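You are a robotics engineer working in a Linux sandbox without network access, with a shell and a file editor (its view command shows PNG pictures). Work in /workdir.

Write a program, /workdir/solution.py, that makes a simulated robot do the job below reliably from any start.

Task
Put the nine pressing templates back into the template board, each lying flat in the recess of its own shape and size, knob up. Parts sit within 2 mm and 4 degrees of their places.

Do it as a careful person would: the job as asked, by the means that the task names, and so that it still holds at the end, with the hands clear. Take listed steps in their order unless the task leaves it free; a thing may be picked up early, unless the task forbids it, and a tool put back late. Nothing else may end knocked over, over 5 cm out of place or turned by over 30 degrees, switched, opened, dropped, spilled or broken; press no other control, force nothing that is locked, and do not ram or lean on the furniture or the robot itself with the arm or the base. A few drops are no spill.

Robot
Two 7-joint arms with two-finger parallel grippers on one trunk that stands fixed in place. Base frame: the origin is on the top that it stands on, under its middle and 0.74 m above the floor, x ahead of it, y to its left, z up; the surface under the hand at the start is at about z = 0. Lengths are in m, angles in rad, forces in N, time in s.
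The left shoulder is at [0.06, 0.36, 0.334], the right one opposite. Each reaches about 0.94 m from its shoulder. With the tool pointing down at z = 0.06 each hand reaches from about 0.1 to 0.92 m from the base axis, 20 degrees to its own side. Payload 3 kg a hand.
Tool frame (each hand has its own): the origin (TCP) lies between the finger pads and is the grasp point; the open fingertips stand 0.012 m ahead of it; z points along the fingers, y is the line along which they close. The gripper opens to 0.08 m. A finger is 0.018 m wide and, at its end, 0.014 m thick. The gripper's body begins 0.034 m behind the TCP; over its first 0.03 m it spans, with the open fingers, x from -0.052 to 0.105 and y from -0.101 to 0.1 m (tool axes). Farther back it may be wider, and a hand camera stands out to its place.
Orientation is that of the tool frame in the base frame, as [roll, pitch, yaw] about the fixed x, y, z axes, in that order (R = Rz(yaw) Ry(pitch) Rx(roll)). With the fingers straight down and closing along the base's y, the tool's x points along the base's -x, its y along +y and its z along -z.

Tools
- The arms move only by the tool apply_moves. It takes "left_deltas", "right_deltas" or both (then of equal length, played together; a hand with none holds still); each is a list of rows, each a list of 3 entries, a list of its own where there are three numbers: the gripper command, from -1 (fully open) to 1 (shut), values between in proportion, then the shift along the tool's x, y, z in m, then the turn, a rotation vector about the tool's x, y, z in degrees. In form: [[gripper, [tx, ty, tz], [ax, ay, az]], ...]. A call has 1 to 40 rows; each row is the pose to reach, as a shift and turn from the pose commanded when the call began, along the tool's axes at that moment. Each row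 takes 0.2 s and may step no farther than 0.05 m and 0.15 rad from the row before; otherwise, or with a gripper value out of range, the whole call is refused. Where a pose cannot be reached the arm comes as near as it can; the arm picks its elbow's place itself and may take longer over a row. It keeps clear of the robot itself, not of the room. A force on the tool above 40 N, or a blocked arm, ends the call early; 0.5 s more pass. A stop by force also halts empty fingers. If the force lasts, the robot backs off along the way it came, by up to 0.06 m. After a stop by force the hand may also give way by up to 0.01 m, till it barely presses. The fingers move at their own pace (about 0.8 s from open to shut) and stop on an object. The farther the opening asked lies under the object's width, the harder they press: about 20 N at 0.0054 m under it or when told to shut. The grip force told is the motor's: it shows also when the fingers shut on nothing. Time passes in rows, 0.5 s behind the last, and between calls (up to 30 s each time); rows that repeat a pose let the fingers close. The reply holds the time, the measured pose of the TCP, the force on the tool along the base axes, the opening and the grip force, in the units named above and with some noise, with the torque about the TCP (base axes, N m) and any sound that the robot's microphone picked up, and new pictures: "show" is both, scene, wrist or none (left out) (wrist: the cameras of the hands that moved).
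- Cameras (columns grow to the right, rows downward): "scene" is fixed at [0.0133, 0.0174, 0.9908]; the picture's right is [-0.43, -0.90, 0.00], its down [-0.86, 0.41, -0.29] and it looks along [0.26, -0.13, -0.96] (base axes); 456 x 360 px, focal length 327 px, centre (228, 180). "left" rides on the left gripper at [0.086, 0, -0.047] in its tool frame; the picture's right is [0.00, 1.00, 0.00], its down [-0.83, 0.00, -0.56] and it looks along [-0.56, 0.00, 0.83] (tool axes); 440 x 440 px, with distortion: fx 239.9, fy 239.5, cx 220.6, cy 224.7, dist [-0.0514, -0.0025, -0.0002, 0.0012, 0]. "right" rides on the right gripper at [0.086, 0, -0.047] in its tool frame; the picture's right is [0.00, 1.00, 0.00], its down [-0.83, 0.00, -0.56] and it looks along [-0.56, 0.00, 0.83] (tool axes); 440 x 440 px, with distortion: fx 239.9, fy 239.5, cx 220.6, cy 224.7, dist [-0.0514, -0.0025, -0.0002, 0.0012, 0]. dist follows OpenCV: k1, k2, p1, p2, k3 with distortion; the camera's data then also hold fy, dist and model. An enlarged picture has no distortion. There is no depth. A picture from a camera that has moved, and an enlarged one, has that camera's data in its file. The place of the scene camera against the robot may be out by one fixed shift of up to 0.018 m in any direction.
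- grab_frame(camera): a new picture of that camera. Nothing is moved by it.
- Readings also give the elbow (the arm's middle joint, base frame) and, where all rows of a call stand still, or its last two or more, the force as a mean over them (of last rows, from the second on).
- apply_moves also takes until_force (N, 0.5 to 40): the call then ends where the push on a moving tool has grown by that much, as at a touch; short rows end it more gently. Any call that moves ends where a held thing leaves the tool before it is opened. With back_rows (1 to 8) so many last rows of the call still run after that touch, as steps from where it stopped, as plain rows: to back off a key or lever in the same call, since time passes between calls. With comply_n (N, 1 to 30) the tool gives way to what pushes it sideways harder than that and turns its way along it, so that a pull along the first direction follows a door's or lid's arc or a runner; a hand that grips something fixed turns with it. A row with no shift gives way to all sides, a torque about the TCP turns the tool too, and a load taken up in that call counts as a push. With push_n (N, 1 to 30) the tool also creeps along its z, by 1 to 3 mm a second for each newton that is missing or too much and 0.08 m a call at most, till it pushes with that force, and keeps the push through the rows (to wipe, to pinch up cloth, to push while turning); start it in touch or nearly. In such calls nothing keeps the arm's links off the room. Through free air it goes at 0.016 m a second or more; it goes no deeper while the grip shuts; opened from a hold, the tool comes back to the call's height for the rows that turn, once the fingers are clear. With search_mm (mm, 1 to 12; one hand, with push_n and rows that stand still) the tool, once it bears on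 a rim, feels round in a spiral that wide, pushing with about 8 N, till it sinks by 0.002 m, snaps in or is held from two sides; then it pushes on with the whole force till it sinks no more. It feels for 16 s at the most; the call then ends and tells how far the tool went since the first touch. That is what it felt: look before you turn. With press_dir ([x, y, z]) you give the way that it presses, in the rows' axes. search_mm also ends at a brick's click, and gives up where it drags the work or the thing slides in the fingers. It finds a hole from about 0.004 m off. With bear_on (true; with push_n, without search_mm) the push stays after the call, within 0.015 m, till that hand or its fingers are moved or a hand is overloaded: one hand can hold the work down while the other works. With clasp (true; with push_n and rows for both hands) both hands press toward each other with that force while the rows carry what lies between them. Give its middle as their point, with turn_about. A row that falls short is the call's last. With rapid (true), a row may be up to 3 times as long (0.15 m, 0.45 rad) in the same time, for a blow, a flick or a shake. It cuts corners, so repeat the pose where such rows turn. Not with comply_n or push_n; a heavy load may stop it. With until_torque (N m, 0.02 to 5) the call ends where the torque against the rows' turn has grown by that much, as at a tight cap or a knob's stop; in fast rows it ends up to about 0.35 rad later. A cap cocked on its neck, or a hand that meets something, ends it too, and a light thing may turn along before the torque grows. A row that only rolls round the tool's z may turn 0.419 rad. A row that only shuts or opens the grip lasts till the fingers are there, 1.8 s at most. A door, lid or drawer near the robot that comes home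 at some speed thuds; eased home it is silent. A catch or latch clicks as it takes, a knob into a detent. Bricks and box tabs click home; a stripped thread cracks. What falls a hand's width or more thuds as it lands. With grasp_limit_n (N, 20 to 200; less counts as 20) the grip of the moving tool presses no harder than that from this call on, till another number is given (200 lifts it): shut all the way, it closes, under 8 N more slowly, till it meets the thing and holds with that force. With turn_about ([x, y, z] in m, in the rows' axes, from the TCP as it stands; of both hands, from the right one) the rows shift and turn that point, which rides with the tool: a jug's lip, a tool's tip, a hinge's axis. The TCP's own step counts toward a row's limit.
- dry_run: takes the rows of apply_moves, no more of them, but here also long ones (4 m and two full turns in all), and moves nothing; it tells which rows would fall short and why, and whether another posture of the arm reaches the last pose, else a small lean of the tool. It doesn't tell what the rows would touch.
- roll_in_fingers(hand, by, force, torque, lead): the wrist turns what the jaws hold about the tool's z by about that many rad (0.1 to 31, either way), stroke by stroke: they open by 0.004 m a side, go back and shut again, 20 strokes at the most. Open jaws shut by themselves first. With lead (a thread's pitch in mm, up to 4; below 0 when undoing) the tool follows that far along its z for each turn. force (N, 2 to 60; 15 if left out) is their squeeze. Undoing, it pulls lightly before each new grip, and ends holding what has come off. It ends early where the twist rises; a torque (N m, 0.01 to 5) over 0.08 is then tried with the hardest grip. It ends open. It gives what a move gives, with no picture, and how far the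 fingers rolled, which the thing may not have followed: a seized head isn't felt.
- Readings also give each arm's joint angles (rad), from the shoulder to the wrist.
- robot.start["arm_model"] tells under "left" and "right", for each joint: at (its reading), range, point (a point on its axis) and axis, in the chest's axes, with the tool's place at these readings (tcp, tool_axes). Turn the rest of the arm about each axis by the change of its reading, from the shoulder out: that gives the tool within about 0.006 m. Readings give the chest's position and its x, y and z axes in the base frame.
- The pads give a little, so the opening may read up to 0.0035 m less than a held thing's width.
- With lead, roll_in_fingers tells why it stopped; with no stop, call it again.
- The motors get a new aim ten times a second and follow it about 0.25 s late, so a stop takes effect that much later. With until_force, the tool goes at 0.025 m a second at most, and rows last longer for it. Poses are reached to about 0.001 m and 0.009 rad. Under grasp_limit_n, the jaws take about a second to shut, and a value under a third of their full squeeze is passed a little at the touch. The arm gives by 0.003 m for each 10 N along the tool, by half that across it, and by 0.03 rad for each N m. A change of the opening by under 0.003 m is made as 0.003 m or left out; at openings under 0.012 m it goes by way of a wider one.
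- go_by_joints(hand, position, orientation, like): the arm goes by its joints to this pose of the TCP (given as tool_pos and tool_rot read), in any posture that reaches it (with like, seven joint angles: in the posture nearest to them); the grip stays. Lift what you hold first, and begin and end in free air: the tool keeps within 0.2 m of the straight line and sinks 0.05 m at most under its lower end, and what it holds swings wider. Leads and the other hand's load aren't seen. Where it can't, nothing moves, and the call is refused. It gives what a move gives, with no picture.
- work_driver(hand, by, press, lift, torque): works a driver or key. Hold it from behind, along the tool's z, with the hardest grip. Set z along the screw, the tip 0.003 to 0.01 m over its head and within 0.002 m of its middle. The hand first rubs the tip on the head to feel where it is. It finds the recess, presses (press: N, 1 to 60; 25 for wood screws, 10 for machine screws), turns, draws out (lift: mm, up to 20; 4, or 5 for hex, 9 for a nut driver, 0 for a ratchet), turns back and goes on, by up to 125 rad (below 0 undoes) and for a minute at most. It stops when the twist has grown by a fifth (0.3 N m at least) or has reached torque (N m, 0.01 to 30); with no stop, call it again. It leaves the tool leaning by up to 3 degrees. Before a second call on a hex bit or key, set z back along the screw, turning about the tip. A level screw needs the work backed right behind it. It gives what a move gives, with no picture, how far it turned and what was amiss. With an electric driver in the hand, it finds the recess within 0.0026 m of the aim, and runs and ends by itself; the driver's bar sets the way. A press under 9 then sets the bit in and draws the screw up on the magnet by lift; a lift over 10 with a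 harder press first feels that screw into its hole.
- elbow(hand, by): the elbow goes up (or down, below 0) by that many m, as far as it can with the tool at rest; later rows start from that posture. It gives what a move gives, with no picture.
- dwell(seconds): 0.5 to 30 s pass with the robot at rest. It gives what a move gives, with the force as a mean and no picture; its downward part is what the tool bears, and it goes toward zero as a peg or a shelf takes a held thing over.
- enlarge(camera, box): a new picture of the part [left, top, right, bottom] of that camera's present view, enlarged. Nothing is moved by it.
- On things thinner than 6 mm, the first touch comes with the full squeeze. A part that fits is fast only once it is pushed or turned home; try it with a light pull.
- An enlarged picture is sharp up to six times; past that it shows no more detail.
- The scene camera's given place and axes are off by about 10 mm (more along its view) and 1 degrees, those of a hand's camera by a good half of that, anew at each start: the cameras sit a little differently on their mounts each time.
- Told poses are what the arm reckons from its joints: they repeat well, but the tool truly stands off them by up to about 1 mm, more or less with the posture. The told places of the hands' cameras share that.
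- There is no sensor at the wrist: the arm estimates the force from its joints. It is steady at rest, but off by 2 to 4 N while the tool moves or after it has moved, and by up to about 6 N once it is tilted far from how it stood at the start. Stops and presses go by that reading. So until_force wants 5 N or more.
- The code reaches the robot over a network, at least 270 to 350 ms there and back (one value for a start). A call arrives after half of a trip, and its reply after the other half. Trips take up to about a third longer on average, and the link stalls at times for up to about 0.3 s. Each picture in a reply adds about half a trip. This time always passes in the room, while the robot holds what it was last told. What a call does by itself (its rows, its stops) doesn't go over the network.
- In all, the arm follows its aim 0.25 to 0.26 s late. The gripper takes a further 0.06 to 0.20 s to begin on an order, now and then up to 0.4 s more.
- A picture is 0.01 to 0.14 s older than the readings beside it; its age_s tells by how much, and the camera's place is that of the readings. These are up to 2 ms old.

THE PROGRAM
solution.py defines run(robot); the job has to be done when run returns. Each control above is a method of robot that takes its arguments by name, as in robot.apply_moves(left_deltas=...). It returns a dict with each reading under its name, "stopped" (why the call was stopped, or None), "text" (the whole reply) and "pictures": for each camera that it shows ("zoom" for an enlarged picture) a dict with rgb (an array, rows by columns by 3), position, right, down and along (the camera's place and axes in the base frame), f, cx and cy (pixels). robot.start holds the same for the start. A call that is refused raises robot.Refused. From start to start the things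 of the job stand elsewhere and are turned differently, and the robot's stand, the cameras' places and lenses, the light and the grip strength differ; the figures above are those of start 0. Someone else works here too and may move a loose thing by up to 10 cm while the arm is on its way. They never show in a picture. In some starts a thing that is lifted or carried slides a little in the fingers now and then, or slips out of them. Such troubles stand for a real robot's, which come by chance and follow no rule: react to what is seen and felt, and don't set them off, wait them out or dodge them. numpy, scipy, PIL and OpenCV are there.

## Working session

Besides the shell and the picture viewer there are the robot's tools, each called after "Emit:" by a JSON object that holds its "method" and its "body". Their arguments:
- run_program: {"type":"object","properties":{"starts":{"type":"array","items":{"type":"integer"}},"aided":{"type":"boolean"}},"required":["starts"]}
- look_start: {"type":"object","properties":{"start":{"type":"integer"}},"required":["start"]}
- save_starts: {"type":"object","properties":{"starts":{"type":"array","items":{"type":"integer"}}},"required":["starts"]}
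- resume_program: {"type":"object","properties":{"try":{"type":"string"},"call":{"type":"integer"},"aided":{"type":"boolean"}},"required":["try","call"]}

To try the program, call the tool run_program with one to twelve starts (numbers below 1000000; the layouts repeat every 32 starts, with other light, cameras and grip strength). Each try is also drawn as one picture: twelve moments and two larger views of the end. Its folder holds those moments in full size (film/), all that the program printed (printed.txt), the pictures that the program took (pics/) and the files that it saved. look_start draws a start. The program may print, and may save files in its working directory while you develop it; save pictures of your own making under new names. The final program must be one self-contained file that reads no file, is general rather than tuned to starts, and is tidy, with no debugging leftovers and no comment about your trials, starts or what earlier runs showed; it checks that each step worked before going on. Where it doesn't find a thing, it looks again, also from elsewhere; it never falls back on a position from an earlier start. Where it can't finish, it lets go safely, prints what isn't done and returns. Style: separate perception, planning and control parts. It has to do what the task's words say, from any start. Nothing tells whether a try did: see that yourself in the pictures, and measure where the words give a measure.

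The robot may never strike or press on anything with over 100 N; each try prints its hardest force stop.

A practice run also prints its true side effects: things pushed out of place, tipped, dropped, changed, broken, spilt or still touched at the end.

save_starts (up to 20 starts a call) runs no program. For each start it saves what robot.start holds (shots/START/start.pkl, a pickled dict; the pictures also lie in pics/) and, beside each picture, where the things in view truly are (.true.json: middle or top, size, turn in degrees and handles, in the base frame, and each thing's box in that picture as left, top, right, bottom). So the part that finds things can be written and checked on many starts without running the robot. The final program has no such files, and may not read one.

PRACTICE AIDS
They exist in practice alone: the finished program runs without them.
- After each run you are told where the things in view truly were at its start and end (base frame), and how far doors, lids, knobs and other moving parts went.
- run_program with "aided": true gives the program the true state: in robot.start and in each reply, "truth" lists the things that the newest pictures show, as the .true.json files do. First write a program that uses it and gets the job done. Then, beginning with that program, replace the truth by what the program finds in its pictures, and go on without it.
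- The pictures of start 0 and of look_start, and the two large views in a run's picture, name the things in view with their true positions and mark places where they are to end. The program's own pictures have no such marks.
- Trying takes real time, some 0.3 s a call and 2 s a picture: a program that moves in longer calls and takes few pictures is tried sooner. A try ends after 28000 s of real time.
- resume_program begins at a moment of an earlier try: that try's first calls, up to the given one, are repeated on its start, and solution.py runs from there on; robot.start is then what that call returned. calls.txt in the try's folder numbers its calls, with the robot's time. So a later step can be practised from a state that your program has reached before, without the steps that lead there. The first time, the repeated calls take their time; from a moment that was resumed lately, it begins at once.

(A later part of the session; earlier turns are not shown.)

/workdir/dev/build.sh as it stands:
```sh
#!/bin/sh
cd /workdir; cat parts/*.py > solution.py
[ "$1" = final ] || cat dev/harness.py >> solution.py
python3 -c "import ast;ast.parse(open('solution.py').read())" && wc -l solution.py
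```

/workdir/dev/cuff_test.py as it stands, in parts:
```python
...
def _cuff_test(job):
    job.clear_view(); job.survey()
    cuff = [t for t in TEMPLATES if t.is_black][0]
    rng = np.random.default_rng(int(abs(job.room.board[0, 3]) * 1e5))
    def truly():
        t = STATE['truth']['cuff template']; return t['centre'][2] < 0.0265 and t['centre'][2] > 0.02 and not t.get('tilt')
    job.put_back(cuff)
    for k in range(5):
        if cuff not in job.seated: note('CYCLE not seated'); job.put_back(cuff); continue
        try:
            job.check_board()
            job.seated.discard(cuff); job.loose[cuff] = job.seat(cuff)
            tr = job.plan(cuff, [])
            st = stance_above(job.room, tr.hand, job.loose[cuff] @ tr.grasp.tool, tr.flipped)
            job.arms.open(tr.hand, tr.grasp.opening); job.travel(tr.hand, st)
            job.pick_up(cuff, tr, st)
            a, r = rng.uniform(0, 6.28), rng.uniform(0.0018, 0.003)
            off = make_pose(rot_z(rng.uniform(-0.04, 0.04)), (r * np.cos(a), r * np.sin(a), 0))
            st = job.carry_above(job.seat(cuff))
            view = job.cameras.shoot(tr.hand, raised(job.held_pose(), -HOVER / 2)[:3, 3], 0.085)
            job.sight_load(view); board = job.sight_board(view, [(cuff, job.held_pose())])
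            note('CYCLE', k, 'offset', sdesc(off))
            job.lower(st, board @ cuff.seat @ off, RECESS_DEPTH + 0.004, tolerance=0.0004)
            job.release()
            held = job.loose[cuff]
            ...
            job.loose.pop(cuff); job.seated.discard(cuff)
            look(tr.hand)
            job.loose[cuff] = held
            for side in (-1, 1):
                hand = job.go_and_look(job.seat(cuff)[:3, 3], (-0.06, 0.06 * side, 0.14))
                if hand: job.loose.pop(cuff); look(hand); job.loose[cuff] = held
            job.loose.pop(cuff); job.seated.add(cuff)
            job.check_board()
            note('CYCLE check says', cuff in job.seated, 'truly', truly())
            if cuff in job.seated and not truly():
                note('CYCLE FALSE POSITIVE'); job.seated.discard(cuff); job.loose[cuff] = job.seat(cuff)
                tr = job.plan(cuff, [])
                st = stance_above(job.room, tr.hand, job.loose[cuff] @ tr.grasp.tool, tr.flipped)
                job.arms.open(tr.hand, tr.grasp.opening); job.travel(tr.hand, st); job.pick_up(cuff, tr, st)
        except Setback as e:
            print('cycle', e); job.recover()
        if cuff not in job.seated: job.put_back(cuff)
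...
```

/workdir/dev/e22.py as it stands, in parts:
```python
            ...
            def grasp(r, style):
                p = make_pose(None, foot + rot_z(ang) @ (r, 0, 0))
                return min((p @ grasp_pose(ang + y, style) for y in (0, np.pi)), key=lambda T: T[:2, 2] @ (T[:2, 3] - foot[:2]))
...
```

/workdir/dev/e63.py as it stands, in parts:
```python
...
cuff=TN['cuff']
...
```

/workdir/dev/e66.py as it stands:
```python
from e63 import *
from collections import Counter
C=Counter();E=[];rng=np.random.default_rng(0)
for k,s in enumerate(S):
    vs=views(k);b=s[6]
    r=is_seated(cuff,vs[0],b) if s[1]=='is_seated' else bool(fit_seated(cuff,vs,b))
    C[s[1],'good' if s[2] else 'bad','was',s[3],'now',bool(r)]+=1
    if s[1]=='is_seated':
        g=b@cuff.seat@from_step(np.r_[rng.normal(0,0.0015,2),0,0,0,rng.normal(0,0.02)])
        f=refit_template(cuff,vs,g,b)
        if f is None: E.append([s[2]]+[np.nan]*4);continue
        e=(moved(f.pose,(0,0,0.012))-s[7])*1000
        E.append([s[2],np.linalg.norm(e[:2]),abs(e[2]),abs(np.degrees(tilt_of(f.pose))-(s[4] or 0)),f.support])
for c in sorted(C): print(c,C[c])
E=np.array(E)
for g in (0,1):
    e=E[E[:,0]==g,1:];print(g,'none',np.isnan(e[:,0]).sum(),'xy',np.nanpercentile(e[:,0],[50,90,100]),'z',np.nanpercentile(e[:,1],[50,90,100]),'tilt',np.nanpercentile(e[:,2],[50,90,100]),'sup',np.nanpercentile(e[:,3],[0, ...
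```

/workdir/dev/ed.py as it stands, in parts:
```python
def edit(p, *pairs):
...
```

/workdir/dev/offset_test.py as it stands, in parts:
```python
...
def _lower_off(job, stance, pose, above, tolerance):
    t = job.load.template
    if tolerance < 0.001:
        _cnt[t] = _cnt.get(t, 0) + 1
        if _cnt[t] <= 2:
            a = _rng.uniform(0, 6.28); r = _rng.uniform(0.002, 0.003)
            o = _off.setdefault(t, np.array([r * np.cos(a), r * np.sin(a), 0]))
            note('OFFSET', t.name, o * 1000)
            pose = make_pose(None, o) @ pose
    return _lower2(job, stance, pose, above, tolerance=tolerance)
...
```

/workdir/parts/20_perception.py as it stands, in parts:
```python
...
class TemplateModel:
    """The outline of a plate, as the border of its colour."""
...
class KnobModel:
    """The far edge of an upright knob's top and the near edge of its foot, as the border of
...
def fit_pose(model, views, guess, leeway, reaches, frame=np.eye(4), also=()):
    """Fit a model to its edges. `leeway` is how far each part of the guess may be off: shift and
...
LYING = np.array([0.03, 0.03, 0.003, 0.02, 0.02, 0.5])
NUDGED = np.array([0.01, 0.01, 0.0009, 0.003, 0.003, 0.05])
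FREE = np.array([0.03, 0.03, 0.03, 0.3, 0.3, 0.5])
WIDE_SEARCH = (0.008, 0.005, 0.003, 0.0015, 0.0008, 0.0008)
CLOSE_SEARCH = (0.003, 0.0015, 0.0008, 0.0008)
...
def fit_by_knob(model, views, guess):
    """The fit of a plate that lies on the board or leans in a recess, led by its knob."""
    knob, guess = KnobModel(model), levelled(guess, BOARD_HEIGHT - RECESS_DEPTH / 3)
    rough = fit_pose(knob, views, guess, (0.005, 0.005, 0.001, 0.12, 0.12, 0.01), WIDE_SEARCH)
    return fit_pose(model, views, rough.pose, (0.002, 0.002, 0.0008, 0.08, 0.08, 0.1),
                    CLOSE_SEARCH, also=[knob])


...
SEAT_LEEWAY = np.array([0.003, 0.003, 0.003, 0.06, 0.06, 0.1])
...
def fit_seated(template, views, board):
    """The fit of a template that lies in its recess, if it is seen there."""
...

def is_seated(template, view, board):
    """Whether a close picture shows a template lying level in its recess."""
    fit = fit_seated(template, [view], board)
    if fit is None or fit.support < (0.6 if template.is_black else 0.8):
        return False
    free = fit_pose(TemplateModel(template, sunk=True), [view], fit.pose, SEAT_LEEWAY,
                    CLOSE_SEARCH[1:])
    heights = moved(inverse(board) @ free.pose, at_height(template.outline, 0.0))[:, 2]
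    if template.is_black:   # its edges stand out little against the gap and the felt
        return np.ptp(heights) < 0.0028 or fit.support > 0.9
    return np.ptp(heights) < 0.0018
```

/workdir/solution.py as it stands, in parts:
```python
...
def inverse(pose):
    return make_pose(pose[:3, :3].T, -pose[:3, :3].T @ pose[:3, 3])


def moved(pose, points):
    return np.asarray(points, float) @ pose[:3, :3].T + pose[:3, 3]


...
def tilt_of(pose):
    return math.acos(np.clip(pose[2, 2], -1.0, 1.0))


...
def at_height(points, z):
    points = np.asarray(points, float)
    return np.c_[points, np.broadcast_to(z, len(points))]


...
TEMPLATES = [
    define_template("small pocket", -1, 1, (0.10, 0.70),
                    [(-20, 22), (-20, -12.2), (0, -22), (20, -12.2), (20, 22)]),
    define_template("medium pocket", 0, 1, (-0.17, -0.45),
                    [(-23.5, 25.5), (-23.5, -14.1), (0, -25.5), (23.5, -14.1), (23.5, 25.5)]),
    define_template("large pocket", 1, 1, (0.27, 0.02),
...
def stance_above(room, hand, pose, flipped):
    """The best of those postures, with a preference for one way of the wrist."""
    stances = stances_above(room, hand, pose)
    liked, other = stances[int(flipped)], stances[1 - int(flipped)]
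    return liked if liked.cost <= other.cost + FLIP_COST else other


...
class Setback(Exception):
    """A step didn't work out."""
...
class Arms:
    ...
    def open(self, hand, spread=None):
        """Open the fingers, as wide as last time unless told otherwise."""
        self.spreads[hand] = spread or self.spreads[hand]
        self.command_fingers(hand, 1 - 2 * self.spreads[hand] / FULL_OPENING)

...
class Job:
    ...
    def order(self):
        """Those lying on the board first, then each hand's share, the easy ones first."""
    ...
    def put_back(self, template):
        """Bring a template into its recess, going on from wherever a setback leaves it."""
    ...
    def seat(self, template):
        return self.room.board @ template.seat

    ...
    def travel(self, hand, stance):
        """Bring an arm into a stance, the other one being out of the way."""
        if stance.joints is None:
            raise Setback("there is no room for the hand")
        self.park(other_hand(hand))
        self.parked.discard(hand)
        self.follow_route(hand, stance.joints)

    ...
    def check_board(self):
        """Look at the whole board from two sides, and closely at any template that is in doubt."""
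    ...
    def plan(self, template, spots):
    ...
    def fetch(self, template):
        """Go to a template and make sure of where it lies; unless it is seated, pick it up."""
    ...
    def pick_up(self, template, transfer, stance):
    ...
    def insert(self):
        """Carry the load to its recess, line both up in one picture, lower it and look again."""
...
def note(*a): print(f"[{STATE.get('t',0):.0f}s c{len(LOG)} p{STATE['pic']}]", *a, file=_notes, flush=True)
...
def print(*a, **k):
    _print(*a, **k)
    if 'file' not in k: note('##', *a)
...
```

```bash
cd /workdir && python3 - <<'E'
import sys; sys.path.insert(0,'dev')
from ed import edit
edit('parts/20_perception.py',
(('def is_seated(',None),'''def is_seated(template, view, board):
    """Whether a close picture shows a template lying level in its recess."""
    model, fit = TemplateModel(template, sunk=True), fit_seated(template, [view], board)
    if fit is None or fit.support < (0.7 if template.is_black else 0.8):
        return False
    if template.is_black:   # its edges stand out little against the gap and the felt
        knob = fit_pose(KnobModel(model), [view], board @ template.seat, KNOB_LEEWAY,
                        WIDE_SEARCH[1:])
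        return tilt_of(inverse(board) @ knob.pose) < 0.07
    free = fit_pose(model, [view], fit.pose, SEAT_LEEWAY, CLOSE_SEARCH[1:])
    heights = moved(inverse(board) @ free.pose, at_height(template.outline, 0.0))[:, 2]
    return np.ptp(heights) < 0.0018
'''),
('(0.005, 0.005, 0.001, 0.12, 0.12, 0.01)','KNOB_LEEWAY'),
('''NUDGED = ''','''KNOB_LEEWAY = np.array([0.005, 0.005, 0.0005, 0.12, 0.12, 0.01])
NUDGED = '''))
E
cd dev && python3 e66.py; cd ..; python3 - <<'E'
s=open('/workdir/dev/cuff_test.py').read()
s=s.replace("""    cuff = [t for t in TEMPLATES if t.is_black][0]
""","").replace("STATE['truth']['cuff template']","STATE['truth'][cuff.name + ' template']").replace("""    job.put_back(cuff)
    for k in range(5):
        if cuff not in job.seated: note('CYCLE not seated'); job.put_back(cuff); continue
        try:
            job.check_board()
            job.seated.discard(cuff); job.loose[cuff] = job.seat(cuff)
            tr = job.plan(cuff, [])
            st = stance_above(job.room, tr.hand, job.loose[cuff] @ tr.grasp.tool, tr.flipped)
            job.arms.open(tr.hand, tr.grasp.opening); job.travel(tr.hand, st)
            job.pick_up(cuff, tr, st)
""","""    for k, cuff in enumerate(job.order()):
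        try:
            job.fetch(cuff)
            if job.load is None or job.load.spot is not None: raise Setback('skip')
            tr = job.load
""").replace("rng.uniform(0.0018, 0.003)","rng.uniform(0.002, 0.003)").replace("note('CYCLE check says',","note('CYCLE', cuff.name, 'check says',")
open('/workdir/dev/lean_test.py','w').write(s)
E
sh dev/build.sh; cat dev/lean_test.py >> solution.py
```

```text
('fit_seated', 'bad', 'was', False, 'now', False) 31
('fit_seated', 'bad', 'was', True, 'now', False) 1
('fit_seated', 'good', 'was', False, 'now', False) 27
('fit_seated', 'good', 'was', True, 'now', False) 1
('fit_seated', 'good', 'was', True, 'now', True) 100
('is_seated', 'bad', 'was', False, 'now', False) 172
('is_seated', 'bad', 'was', True, 'now', False) 10
('is_seated', 'good', 'was', False, 'now', True) 4
('is_seated', 'good', 'was', True, 'now', False) 3
('is_seated', 'good', 'was', True, 'now', True) 187
0 none 1 xy [0.75 1.32 9.76] z [ 1.18  1.91 13.76] tilt [0.49 1.64 8.32] sup [0.56 0.66 0.79]
1 none 0 xy [0.96 2.12 2.83] z [2.95 3.74 5.49] tilt [1.2  3.7  6.01] sup [0.58 0.68 0.83]
2712 solution.py
```

Emit:
{"method": "run_program", "body": {"starts": [11,2,35,41,49,52], "aided": true}}

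```text
start 11: the program ran to its end; ended at 1130 s after 705 calls; force stops 0; side effects: none; picture: runs/031_start11/film.png
truly, at the start (base frame, m): template board middle [0.396, -0.117, 0.01], turned -91.0 degrees; cuff template middle [0.362, -0.363, 0.012], turned 14.0 degrees; placket template middle [0.122, -0.15, 0.012], turned 159.0 degrees; flap template middle [0.209, 0.141, 0.012], turned 127.0 degrees; red collar template middle [0.211, -0.346, 0.012], turned -47.0 degrees; round pocket template middle [0.488, 0.107, 0.012], turned 12.0 degrees; green collar template middle [0.208, -0.107, 0.012], turned -74.0 degrees; small pocket template middle [0.563, -0.356, 0.012], turned -144.0 degrees; medium pocket template middle [0.366, 0.102, 0.012], turned 177.0 degrees; large pocket template middle [0.136, 0.011, 0.012], turned -118.0 degrees; brass punch middle [0.498, -0.5, 0.038], turned -90.0 degrees; template leaflet middle [0.638, -0.087, 0.133], turned -90.0 degrees; black punch middle [0.498, -0.55, 0.038], turned -90.0 degrees; black die middle [0.446, -0.5, 0.024], turned -90.0 degrees; brass die middle [0.446, -0.55, 0.024], turned -90.0 degrees; punch block middle [0.472, -0.525, 0.012], turned -90.0 degrees
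truly, at the end (base frame, m): template board middle [0.396, -0.117, 0.01], turned -91.0 degrees; cuff template middle [0.323, -0.028, 0.026], turned -90.0 degrees; placket template middle [0.322, -0.117, 0.026], turned -91.0 degrees; flap template middle [0.32, -0.204, 0.026], turned -91.0 degrees; red collar template middle [0.396, -0.03, 0.026], turned -91.0 degrees; round pocket template middle [0.396, -0.117, 0.026], turned -91.0 degrees; green collar template middle [0.394, -0.204, 0.026], turned -91.0 degrees; small pocket template middle [0.47, -0.03, 0.026], turned -91.0 degrees; medium pocket template middle [0.47, -0.117, 0.026], turned -91.0 degrees; large pocket template middle [0.469, -0.206, 0.026], turned -90.0 degrees; black punch middle [0.498, -0.55, 0.038], turned -90.0 degrees; brass punch middle [0.498, -0.5, 0.038], turned -90.0 degrees; brass die middle [0.446, -0.55, 0.024], turned -90.0 degrees; black die middle [0.446, -0.5, 0.024], turned -90.0 degrees; punch block middle [0.472, -0.525, 0.012], turned -90.0 degrees; slug pan middle [0.345, -0.614, 0.007], turned -96.0 degrees
medium pocket: in its recess
round pocket: in its recess
cycle the fingers are empty
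large pocket: it has left the fingers
large pocket: in its recess
small pocket: in its recess
cuff: the fingers are empty
cuff: it has left the fingers
cuff: in its recess
placket: there is no room for the hand
placket: in its recess
red collar: in its recess
All templates are in their recesses.

start 2: the program ran to its end; ended at 1087 s after 647 calls; force stops 0; side effects: none; picture: runs/031_start2/film.png
truly, at the start (base frame, m): template board middle [0.396, -0.097, 0.01], turned -88.0 degrees; cuff template middle [0.502, -0.395, 0.012], turned -111.0 degrees; placket template middle [0.204, -0.109, 0.012], turned 88.0 degrees; flap template middle [0.159, 0.155, 0.012], turned -101.0 degrees; red collar template middle [0.325, -0.351, 0.012], turned -127.0 degrees; round pocket template middle [0.343, 0.098, 0.012], turned 129.0 degrees; green collar template middle [0.091, -0.101, 0.012], turned -162.0 degrees; small pocket template middle [0.239, -0.287, 0.012], turned 75.0 degrees; medium pocket template middle [0.183, 0.066, 0.012], turned -131.0 degrees; large pocket template middle [0.1, -0.218, 0.012], turned 67.0 degrees; template leaflet middle [0.641, -0.115, 0.133], turned -90.0 degrees; brass punch middle [0.498, -0.5, 0.038], turned -90.0 degrees; black die middle [0.446, -0.5, 0.024], turned -90.0 degrees; black punch middle [0.498, -0.55, 0.038], turned -90.0 degrees; brass die middle [0.446, -0.55, 0.024], turned -90.0 degrees; punch block middle [0.472, -0.525, 0.012], turned -90.0 degrees
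truly, at the end (base frame, m): template board middle [0.396, -0.097, 0.01], turned -88.0 degrees; cuff template middle [0.32, -0.012, 0.026], turned -88.0 degrees; placket template middle [0.322, -0.1, 0.026], turned -88.0 degrees; flap template middle [0.325, -0.187, 0.026], turned -87.0 degrees; red collar template middle [0.392, -0.01, 0.026], turned -88.0 degrees; round pocket template middle [0.397, -0.097, 0.026], turned -88.0 degrees; green collar template middle [0.399, -0.183, 0.026], turned -87.0 degrees; small pocket template middle [0.467, -0.006, 0.026], turned -88.0 degrees; medium pocket template middle [0.47, -0.094, 0.026], turned -88.0 degrees; large pocket template middle [0.474, -0.181, 0.026], turned -88.0 degrees; black punch middle [0.498, -0.55, 0.038], turned -90.0 degrees; brass punch middle [0.498, -0.5, 0.038], turned -90.0 degrees; brass die middle [0.446, -0.55, 0.024], turned -90.0 degrees; black die middle [0.446, -0.5, 0.024], turned -90.0 degrees; punch block middle [0.472, -0.525, 0.012], turned -90.0 degrees; slug pan middle [0.345, -0.614, 0.007], turned -96.0 degrees
cycle the fingers are empty
round pocket: it has left the fingers
round pocket: the move was stopped: stopped (right hand): the held thing left the tool; the commanded pose is now the measured one
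round pocket: it has left the fingers
round pocket: in its recess
cycle the move was stopped: stopped in row 5 (right hand): the held thing left the tool; the commanded pose is now the measured one
flap: it has left the fingers
flap: in its recess
green collar: it doesn't lie where it was seen before
green collar: it doesn't lie where it was seen before
green collar: in its recess
placket: it doesn't lie where it was seen before
placket: it doesn't lie where it was seen before
placket: in its recess
red collar: the fingers are empty
red collar: it has left the fingers
red collar: the fingers are empty
red collar: it has left the fingers
red collar: in its recess
small pocket: in its recess
cycle skip
large pocket: in its recess
All templates are in their recesses.

start 35: the program ran to its end; ended at 965 s after 614 calls; force stops 0; side effects: none; picture: runs/031_start35/film.png
truly, at the start (base frame, m): template board middle [0.406, -0.2, 0.01], turned -87.0 degrees; cuff template middle [0.568, -0.436, 0.012], turned 31.0 degrees; placket template middle [0.223, -0.351, 0.012], turned 42.0 degrees; flap template middle [0.233, -0.078, 0.012], turned -93.0 degrees; red collar template middle [0.185, -0.167, 0.012], turned -153.0 degrees; round pocket template middle [0.464, 0.066, 0.012], turned -179.0 degrees; green collar template middle [0.253, 0.02, 0.012], turned 160.0 degrees; small pocket template middle [0.325, -0.413, 0.012], turned -19.0 degrees; medium pocket template middle [0.12, -0.038, 0.012], turned -2.0 degrees; large pocket template middle [0.221, -0.261, 0.012], turned -106.0 degrees; template leaflet middle [0.641, -0.165, 0.133], turned -90.0 degrees; brass punch middle [0.498, -0.55, 0.038], turned -90.0 degrees;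 black punch middle [0.498, -0.6, 0.038], turned -90.0 degrees; black die middle [0.446, -0.55, 0.024], turned -90.0 degrees; brass die middle [0.446, -0.6, 0.024], turned -90.0 degrees; punch block middle [0.472, -0.575, 0.012], turned -90.0 degrees
truly, at the end (base frame, m): template board middle [0.406, -0.2, 0.01], turned -87.0 degrees; cuff template middle [0.328, -0.115, 0.026], turned -87.0 degrees; placket template middle [0.332, -0.205, 0.026], turned -87.0 degrees; flap template middle [0.335, -0.293, 0.026], turned -87.0 degrees; red collar template middle [0.401, -0.114, 0.026], turned -87.0 degrees; round pocket template middle [0.405, -0.2, 0.026], turned -88.0 degrees; green collar template middle [0.409, -0.287, 0.026], turned -86.0 degrees; small pocket template middle [0.475, -0.109, 0.026], turned -86.0 degrees; medium pocket template middle [0.48, -0.197, 0.026], turned -88.0 degrees; large pocket template middle [0.485, -0.285, 0.026], turned -87.0 degrees; brass punch middle [0.498, -0.55, 0.038], turned -90.0 degrees; black punch middle [0.498, -0.6, 0.038], turned -90.0 degrees; black die middle [0.446, -0.55, 0.024], turned -90.0 degrees; brass die middle [0.446, -0.6, 0.024], turned -90.0 degrees; punch block middle [0.472, -0.575, 0.012], turned -90.0 degrees
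round pocket: in its recess
medium pocket: in its recess
small pocket: in its recess
placket: it stayed 4.0 mm above its seat
placket: in its recess
large pocket: in its recess
All templates are in their recesses.

start 41: the program ran to its end; ended at 967 s after 635 calls; force stops 0; side effects: none; picture: runs/031_start41/film.png
truly, at the start (base frame, m): template board middle [0.408, -0.074, 0.01], turned -93.0 degrees; cuff template middle [0.554, -0.376, 0.012], turned -134.0 degrees; placket template middle [0.282, -0.31, 0.012], turned -129.0 degrees; flap template middle [0.209, 0.016, 0.012], turned -121.0 degrees; red collar template middle [0.197, -0.128, 0.012], turned -63.0 degrees; round pocket template middle [0.457, 0.132, 0.012], turned -157.0 degrees; green collar template middle [0.098, 0.036, 0.012], turned -8.0 degrees; small pocket template middle [0.385, -0.374, 0.012], turned -25.0 degrees; medium pocket template middle [0.369, 0.152, 0.012], turned 46.0 degrees; large pocket template middle [0.4, -0.292, 0.012], turned -69.0 degrees; template leaflet middle [0.641, -0.115, 0.133], turned -90.0 degrees; brass punch middle [0.498, -0.5, 0.038], turned -90.0 degrees; black die middle [0.446, -0.5, 0.024], turned -90.0 degrees; cone cup middle [0.462, 0.227, 0.007], turned -90.0 degrees; black punch middle [0.498, -0.55, 0.038], turned -90.0 degrees; punch block middle [0.472, -0.525, 0.012], turned -90.0 degrees
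truly, at the end (base frame, m): template board middle [0.408, -0.074, 0.01], turned -93.0 degrees; cuff template middle [0.337, 0.017, 0.026], turned -92.0 degrees; placket template middle [0.334, -0.071, 0.026], turned -93.0 degrees; flap template middle [0.328, -0.158, 0.026], turned -92.0 degrees; red collar template middle [0.411, 0.012, 0.026], turned -93.0 degrees; round pocket template middle [0.407, -0.074, 0.026], turned -93.0 degrees; green collar template middle [0.403, -0.161, 0.026], turned -93.0 degrees; small pocket template middle [0.486, 0.01, 0.026], turned -92.0 degrees; medium pocket template middle [0.482, -0.078, 0.026], turned -93.0 degrees; large pocket template middle [0.478, -0.165, 0.026], turned -93.0 degrees; black punch middle [0.498, -0.55, 0.038], turned -90.0 degrees; brass punch middle [0.498, -0.5, 0.038], turned -90.0 degrees; brass die middle [0.446, -0.55, 0.024], turned -90.0 degrees; black die middle [0.446, -0.5, 0.024], turned -90.0 degrees; punch block middle [0.472, -0.525, 0.012], turned -90.0 degrees; slug pan middle [0.345, -0.614, 0.007], turned -96.0 degrees
round pocket: in its recess
large pocket: in its recess
flap: in its recess
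small pocket: in its recess
cuff: in its recess
red collar: in its recess
cycle skip
green collar: in its recess
All templates are in their recesses.

start 49: the program ran to its end; ended at 986 s after 594 calls; force stops 0; side effects: none; picture: runs/031_start49/film.png
truly, at the start (base frame, m): template board middle [0.393, -0.136, 0.01], turned -89.0 degrees; cuff template middle [0.374, -0.327, 0.012], turned -22.0 degrees; placket template middle [0.113, -0.104, 0.012], turned -82.0 degrees; flap template middle [0.144, 0.054, 0.012], turned 176.0 degrees; red collar template middle [0.165, -0.236, 0.012], turned -177.0 degrees; round pocket template middle [0.464, 0.09, 0.012], turned -142.0 degrees; green collar template middle [0.318, 0.086, 0.012], turned -64.0 degrees; small pocket template middle [0.207, -0.359, 0.012], turned -128.0 degrees; medium pocket template middle [0.218, -0.142, 0.012], turned 134.0 degrees; large pocket template middle [0.49, -0.336, 0.012], turned -164.0 degrees; template leaflet middle [0.641, -0.115, 0.133], turned -90.0 degrees; brass punch middle [0.498, -0.5, 0.038], turned -90.0 degrees; black die middle [0.446, -0.5, 0.024], turned -90.0 degrees; black punch middle [0.498, -0.55, 0.038], turned -90.0 degrees; brass die middle [0.446, -0.55, 0.024], turned -90.0 degrees; punch block middle [0.472, -0.525, 0.012], turned -90.0 degrees
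truly, at the end (base frame, m): template board middle [0.393, -0.136, 0.01], turned -89.0 degrees; cuff template middle [0.317, -0.051, 0.026], turned -89.0 degrees; placket template middle [0.319, -0.139, 0.026], turned -88.0 degrees; flap template middle [0.32, -0.226, 0.026], turned -88.0 degrees; red collar template middle [0.39, -0.049, 0.026], turned -89.0 degrees; round pocket template middle [0.393, -0.136, 0.026], turned -89.0 degrees; green collar template middle [0.395, -0.224, 0.026], turned -89.0 degrees; small pocket template middle [0.465, -0.047, 0.026], turned -89.0 degrees; medium pocket template middle [0.467, -0.134, 0.026], turned -89.0 degrees; large pocket template middle [0.469, -0.223, 0.026], turned -88.0 degrees; black punch middle [0.498, -0.55, 0.038], turned -90.0 degrees; brass punch middle [0.498, -0.5, 0.038], turned -90.0 degrees; brass die middle [0.446, -0.55, 0.024], turned -90.0 degrees; black die middle [0.446, -0.5, 0.024], turned -90.0 degrees; punch block middle [0.472, -0.525, 0.012], turned -90.0 degrees; slug pan middle [0.345, -0.614, 0.007], turned -96.0 degrees
cycle it doesn't lie where it was seen before
green collar: in its recess
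round pocket: in its recess
cuff: in its recess
medium pocket: in its recess
placket: there is no room for the hand
placket: in its recess
red collar: in its recess
cycle skip
small pocket: in its recess
All templates are in their recesses.

start 52: the program ran to its end; ended at 926 s after 589 calls; force stops 0; side effects: none; picture: runs/031_start52/film.png
truly, at the start (base frame, m): template board middle [0.399, -0.123, 0.01], turned -88.0 degrees; cuff template middle [0.543, -0.394, 0.012], turned -4.0 degrees; placket template middle [0.151, -0.06, 0.012], turned 68.0 degrees; flap template middle [0.26, 0.067, 0.012], turned -95.0 degrees; red collar template middle [0.192, -0.207, 0.012], turned -100.0 degrees; round pocket template middle [0.495, 0.075, 0.012], turned 2.0 degrees; green collar template middle [0.367, 0.112, 0.012], turned -166.0 degrees; small pocket template middle [0.442, -0.358, 0.012], turned 5.0 degrees; medium pocket template middle [0.208, 0.158, 0.012], turned 167.0 degrees; large pocket template middle [0.176, -0.318, 0.012], turned 175.0 degrees; template leaflet middle [0.64, -0.103, 0.133], turned -92.0 degrees; cone cup middle [0.462, 0.227, 0.007], turned -90.0 degrees; brass punch middle [0.498, -0.5, 0.038], turned -90.0 degrees; cone cup middle [0.462, 0.315, 0.007], turned -90.0 degrees; cone stand leaflet middle [0.636, 0.46, 0.133], turned -90.0 degrees; black die middle [0.446, -0.5, 0.024], turned -90.0 degrees
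truly, at the end (base frame, m): template board middle [0.399, -0.123, 0.01], turned -88.0 degrees; cuff template middle [0.322, -0.038, 0.026], turned -89.0 degrees; placket template middle [0.325, -0.126, 0.026], turned -88.0 degrees; flap template middle [0.327, -0.215, 0.026], turned -88.0 degrees; red collar template middle [0.395, -0.037, 0.026], turned -88.0 degrees; round pocket template middle [0.399, -0.124, 0.026], turned -88.0 degrees; green collar template middle [0.401, -0.21, 0.026], turned -88.0 degrees; small pocket template middle [0.47, -0.033, 0.026], turned -88.0 degrees; medium pocket template middle [0.472, -0.121, 0.026], turned -88.0 degrees; large pocket template middle [0.477, -0.209, 0.026], turned -88.0 degrees; black punch middle [0.498, -0.55, 0.038], turned -90.0 degrees; brass punch middle [0.498, -0.5, 0.038], turned -90.0 degrees; brass die middle [0.446, -0.55, 0.024], turned -90.0 degrees; black die middle [0.446, -0.5, 0.024], turned -90.0 degrees; punch block middle [0.472, -0.525, 0.012], turned -90.0 degrees; slug pan middle [0.345, -0.614, 0.007], turned -96.0 degrees
green collar: in its recess
flap: in its recess
round pocket: in its recess
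red collar: in its recess
cycle skip
large pocket: in its recess
All templates are in their recesses.
```

```bash
cd /workdir && grep -H CYCLE runs/031_start*/notes.txt | grep -v offset | sed 's/.*CYCLE//; s/.*check says/says/' | sort | uniq -c; grep -H "is_seated \|fit_seated " runs/031*/notes.txt | grep -v " 26.\] y\S* t0" | grep -v "False\|None" | sed 's/runs.031_start//; s/.notes.txt//' | cut -c1-170; for k in is_seated fit_seated; do echo $k bad $(grep -h "$k " runs/031*/notes.txt | grep -vc " 26.\] y\S* t0") good $(grep -h "$k " runs/031*/notes.txt | grep -c " 26.\] y\S* t0") falseneg $(grep -h "$k " runs/031*/notes.txt | grep " 26.\] y\S* t0" | grep -c "False\|None"); done; grep -h "is_seated " runs/031*/notes.txt | grep " 26.\] y\S* t0" | grep "False" | cut -c1-150; grep -B4 -A6 "no room" runs/031*/notes.txt | cut -c1-190
```

```text
      6  FALSE POSITIVE
     54  end True truly True
     25 says False truly False
      6 says True truly False
     16 says True truly True
11:[518s c325 p77] fit_seated large pocket sup 0.60 n161 [-1.3  0.6  0.3] [-0.   0.1 -0.5] TRUE [ 469. -205.   28.] y-91.0 t5 (0.0s)
11:[631s c400 p90] fit_seated small pocket sup 0.64 n114 [-1.6  0.5  0.7] [-0.  -0.  -0.9] TRUE [471. -29.  29.] y-95.0 t7 (0.0s)
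11:[927s c579 p132] fit_seated placket sup 0.72 n159 [-0.6  0.3 -0.3] [ 0.   0.  -0.8] TRUE [ 322. -115.   29.] y-92.0 t4 (0.0s)
2:[972s c580 p133] fit_seated small pocket sup 0.83 n146 [-1.7  0.9  0.4] [-0.   0.  -0.3] TRUE [467.  -5.  28.] y-88.0 t7 (0.0s)
35:[780s c499 p116] fit_seated placket sup 0.81 n178 [0.1 0.4 0. ] [ 0.  -0.  -1.1] TRUE [ 331. -205.   28.] y-90.0 t11 (0.0s)
49:[716s c436 p104] fit_seated placket sup 0.64 n143 [-0.  -0.9 -0.2] [ 0.  0. -0.] TRUE [ 318. -136.   29.] y-89.0 t4 (0.0s)
is_seated bad 166 good 156 falseneg 0
fit_seated bad 31 good 197 falseneg 70
runs/031_start11/notes.txt-[927s c579 p132] fit_seated flap sup 0.59 n131 [ 0.1  1.1 -0.3] [-0.  0.  0.] TRUE [ 320. -204.   26.] y-91.0 t0 (0.0s)
runs/031_start11/notes.txt-[927s c579 p132] CYCLE placket check says True truly False
runs/031_start11/notes.txt-[927s c579 p132] CYCLE FALSE POSITIVE
runs/031_start11/notes.txt-[948s c590 p133] fit_grip placket sup 0.91 n52 change [-1.8 -2.   5.7] [-1.   3.2 -0.7] w0.0141 (0.1s)
runs/031_start11/notes.txt:[948s c590 p133] ## placket: there is no room for the hand
runs/031_start11/notes.txt-[957s c595 p133] stopped apply_moves stopped in row 12 (right hand): the force on the tool changed by as much as was 
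runs/031_start11/notes.txt-[957s c595 p133] lower height 3.7 off [0.  0.9 3.7] [ 0.1 -0.1  0. ] F[0.2, 1.7, -0.4] q[ 0.94  0.5   0.13  2.36 -0.44  0.28  0.94] (6.9s)
runs/031_start11/notes.txt-[960s c597 p133] plan placket 0.5 right flip 0 lean 0.00 spot None (0.4s)
runs/031_start11/notes.txt-[964s c600 p134] refit_template placket sup 1.00 n101 [278.4  84.6   1.1] y-19.6 t0.0 TRUE [278.  84.  12.] y-20.0 t0 (0.1s)
runs/031_start11/notes.txt-[973s c607 p135] fit_grip placket sup 1.00 n57 change [-0.1 -0.3  0.4] [0.  0.2 0.1] w0.0144 (0.0s)
runs/031_start11/notes.txt-[978s c611 p136] fit_grip placket sup 0.98 n57 change [-0.7 -0.2  0.2] [0.1 0.1 0.4] w0.0144 (0.0s)
--
runs/031_start49/notes.txt-[716s c436 p104] fit_seated flap sup 0.87 n195 [-0.3 -0.5 -0.3] [ 0.   0.  -0.1] TRUE [ 320. -226.   26.] y-88.0 t0 (0.0s)
runs/031_start49/notes.txt-[716s c436 p104] CYCLE placket check says True truly False
runs/031_start49/notes.txt-[716s c436 p104] CYCLE FALSE POSITIVE
runs/031_start49/notes.txt-[736s c447 p105] fit_grip placket sup 0.99 n77 change [-0.5 -0.   2.4] [ 3.6  0.7 -2.2] w0.0143 (0.1s)
runs/031_start49/notes.txt:[736s c447 p105] ## placket: there is no room for the hand
runs/031_start49/notes.txt-[750s c452 p105] lower height 0.8 off [-0.7 -1.2  0.8] [0.  0.1 0.1] F[0.1, -1.5, 2.6] q[ 0.69  0.59  0.18  2.2  -0.26  0.31 -2.63] (7.2s)
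runs/031_start49/notes.txt-[754s c454 p105] plan placket 0.6 right flip 0 lean 0.00 spot None (0.5s)
runs/031_start49/notes.txt-[758s c457 p106] refit_template placket sup 1.00 n102 [404.4  73.2   0.8] y141.9 t0.0 TRUE [404.  74.  12.] y142.0 t0 (0.0s)
runs/031_start49/notes.txt-[768s c464 p107] fit_grip placket sup 1.00 n78 change [ 0.1 -0.5 -0.2] [ 0.1  0.1 -0. ] w0.0143 (0.0s)
runs/031_start49/notes.txt-[777s c468 p108] fit_grip placket sup 0.97 n77 change [ 0.3 -0.1  0.6] [ 0.5  0.  -0.2] w0.0143 (0.0s)
runs/031_start49/notes.txt-[777s c468 p108] sight_board [ 393.9 -136.6   19. ] y-88.5 t0.1 sup 0.74 n295 (0.1s)
```

```bash
cd /workdir && cp -r parts parts_031 && diff -r parts_027 parts | grep '^[<>]' | cut -c1-104 | head -90; sh dev/build.sh final; awk 'length>100' solution.py | wc -l; python3 -c "import solution"; python3 -m pyflakes solution.py 2>&1 | head; grep -nE "open\(|pickle|truth" solution.py | grep -v "arms.open\|def open"; python3 -c "
for n in (20011,20052,20077,20102,20133,20166,20204,20249,20281,20310,20346,20381): print(n, n%32, end='; ')"
```

```text
> STEM_RADIUS = 0.0066
> def neutrality(colours):
>     return 1 - ramp(np.linalg.norm(colours[..., :2], axis=-1), 0.10, 0.22)
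> 
> 
<     neutral = 1 - ramp(np.linalg.norm(colours[..., :2], axis=-1), 0.10, 0.22)
<     return neutral * (1 - ramp(colours[..., 2] - lightness, 0.12, 0.40))
>     return neutrality(colours) * (1 - ramp(colours[..., 2] - lightness, 0.12, 0.40))
> class KnobModel:
>     """The far edge of an upright knob's top and the near edge of its foot, as the border of
>     something pale."""
>     ARC = np.linspace(-1.3, 1.3, 14)
> 
>     def __init__(self, plate):
>         self.plate, self.shading = plate, np.zeros(2 * len(self.ARC))
> 
>     def outline(self, view, pose):
>         eye = moved(inverse(pose), view.position)
>         facing = rot_z(math.atan2(eye[1], eye[0]) + self.ARC)[:, :2, 0]
>         points = np.r_[at_height(-(KNOB_RADIUS - 0.0003) * facing, KNOB_TOP - 0.0016),
>                        at_height(STEM_RADIUS * facing, PLATE_THICKNESS)]
>         return points, np.r_[-facing, facing], points
> 
>     def covered(self, view, pose):
>         return None
> 
>     def likeness(self, view, pose):
>         plate = self.plate.colour(view, pose)
>         lightness = 4.2 if plate is None else plate[2]
>         return lambda colours: neutrality(colours) * ramp(colours[..., 2] - lightness, 0.1, 0.4)
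> 
> 
< def fit_pose(model, views, guess, leeway, reaches, frame=np.eye(4)):
> def fit_pose(model, views, guess, leeway, reaches, frame=np.eye(4), also=()):
<     the edges in successive rounds."""
>     the edges in successive rounds; `also` holds models of further parts of the same thing."""
<         outlines = [measure_outline(model, view, pose, reach) for view in views]
<         total = sum(len(points) for points, _, _ in outlines)
>         outlines = [(view, *measure_outline(part, view, pose, reach))
>                     for view in views for part in (model, *also)]
>         total = sum(len(points) for _, points, _, _ in outlines)
<             for view, (points, across, edges) in zip(views, outlines):
>             for view, points, across, edges in outlines:
> KNOB_LEEWAY = np.array([0.005, 0.005, 0.0005, 0.12, 0.12, 0.01])
> def fit_by_knob(model, views, guess):
>     """The fit of a plate that lies on the board or leans in a recess, led by its knob."""
>     knob, guess = KnobModel(model), levelled(guess, BOARD_HEIGHT - RECESS_DEPTH / 3)
>     rough = fit_pose(knob, views, guess, KNOB_LEEWAY, WIDE_SEARCH)
>     return fit_pose(model, views, rough.pose, (0.002, 0.002, 0.0008, 0.08, 0.08, 0.1),
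>                     CLOSE_SEARCH, also=[knob])
> 
> 
>     if template.is_black and over_board(board, guess[:3, 3]) and tilt_of(guess) < 0.3:
>         fit = fit_by_knob(model, plain, guess)
>         if is_template(model, views, fit):
>             return fit
> def hides_rim(model, view, seat):
>     """Whether some of the wood round a recess is hidden, as by a plate that rests on the rim."""
>     ring = moved(seat, at_height(model.points + 0.002 * model.normals, RECESS_DEPTH))
>     pixels = view.project(ring)
>     colours = view.colours(view.sample(pixels[None])[0])
>     hidden = hue_likeness(colours, WOOD_TINT, 0.2) < 0.5
>     return np.mean(hidden & view.shows(pixels, model.covered(view, seat))) > 0.05
> 
> 
>     if template.is_black and any(hides_rim(model, view, seat) for view in views):
>         return None
<     fit = fit_seated(template, [view], board)
<     if fit is None or fit.support < (0.6 if template.is_black else 0.8):
>     model, fit = TemplateModel(template, sunk=True), fit_seated(template, [view], board)
>     if fit is None or fit.support < (0.7 if template.is_black else 0.8):
<     free = fit_pose(TemplateModel(template, sunk=True), [view], fit.pose, SEAT_LEEWAY,
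<                     CLOSE_SEARCH[1:])
<     heights = moved(inverse(board) @ free.pose, at_height(template.outline, 0.0))[:, 2]
<         return np.ptp(heights) < 0.0028 or fit.support > 0.9
>         knob = fit_pose(KnobModel(model), [view], board @ template.seat, KNOB_LEEWAY,
>                         WIDE_SEARCH[1:])
>         return tilt_of(inverse(board) @ knob.pose) < 0.07
>     free = fit_pose(model, [view], fit.pose, SEAT_LEEWAY, CLOSE_SEARCH[1:])
>     heights = moved(inverse(board) @ free.pose, at_height(template.outline, 0.0))[:, 2]
2614 solution.py
0
python3.13: No module named pyflakes
1448:    def is_open(start, end):
1462:                                  lambda a, b: is_open(nodes[a], nodes[b]))
1501:                if not is_open(a, b):
20011 11; 20052 20; 20077 13; 20102 6; 20133 5; 20166 6; 20204 12; 20249 25; 20281 25; 20310 22; 20346 26; 20381 29; 
```

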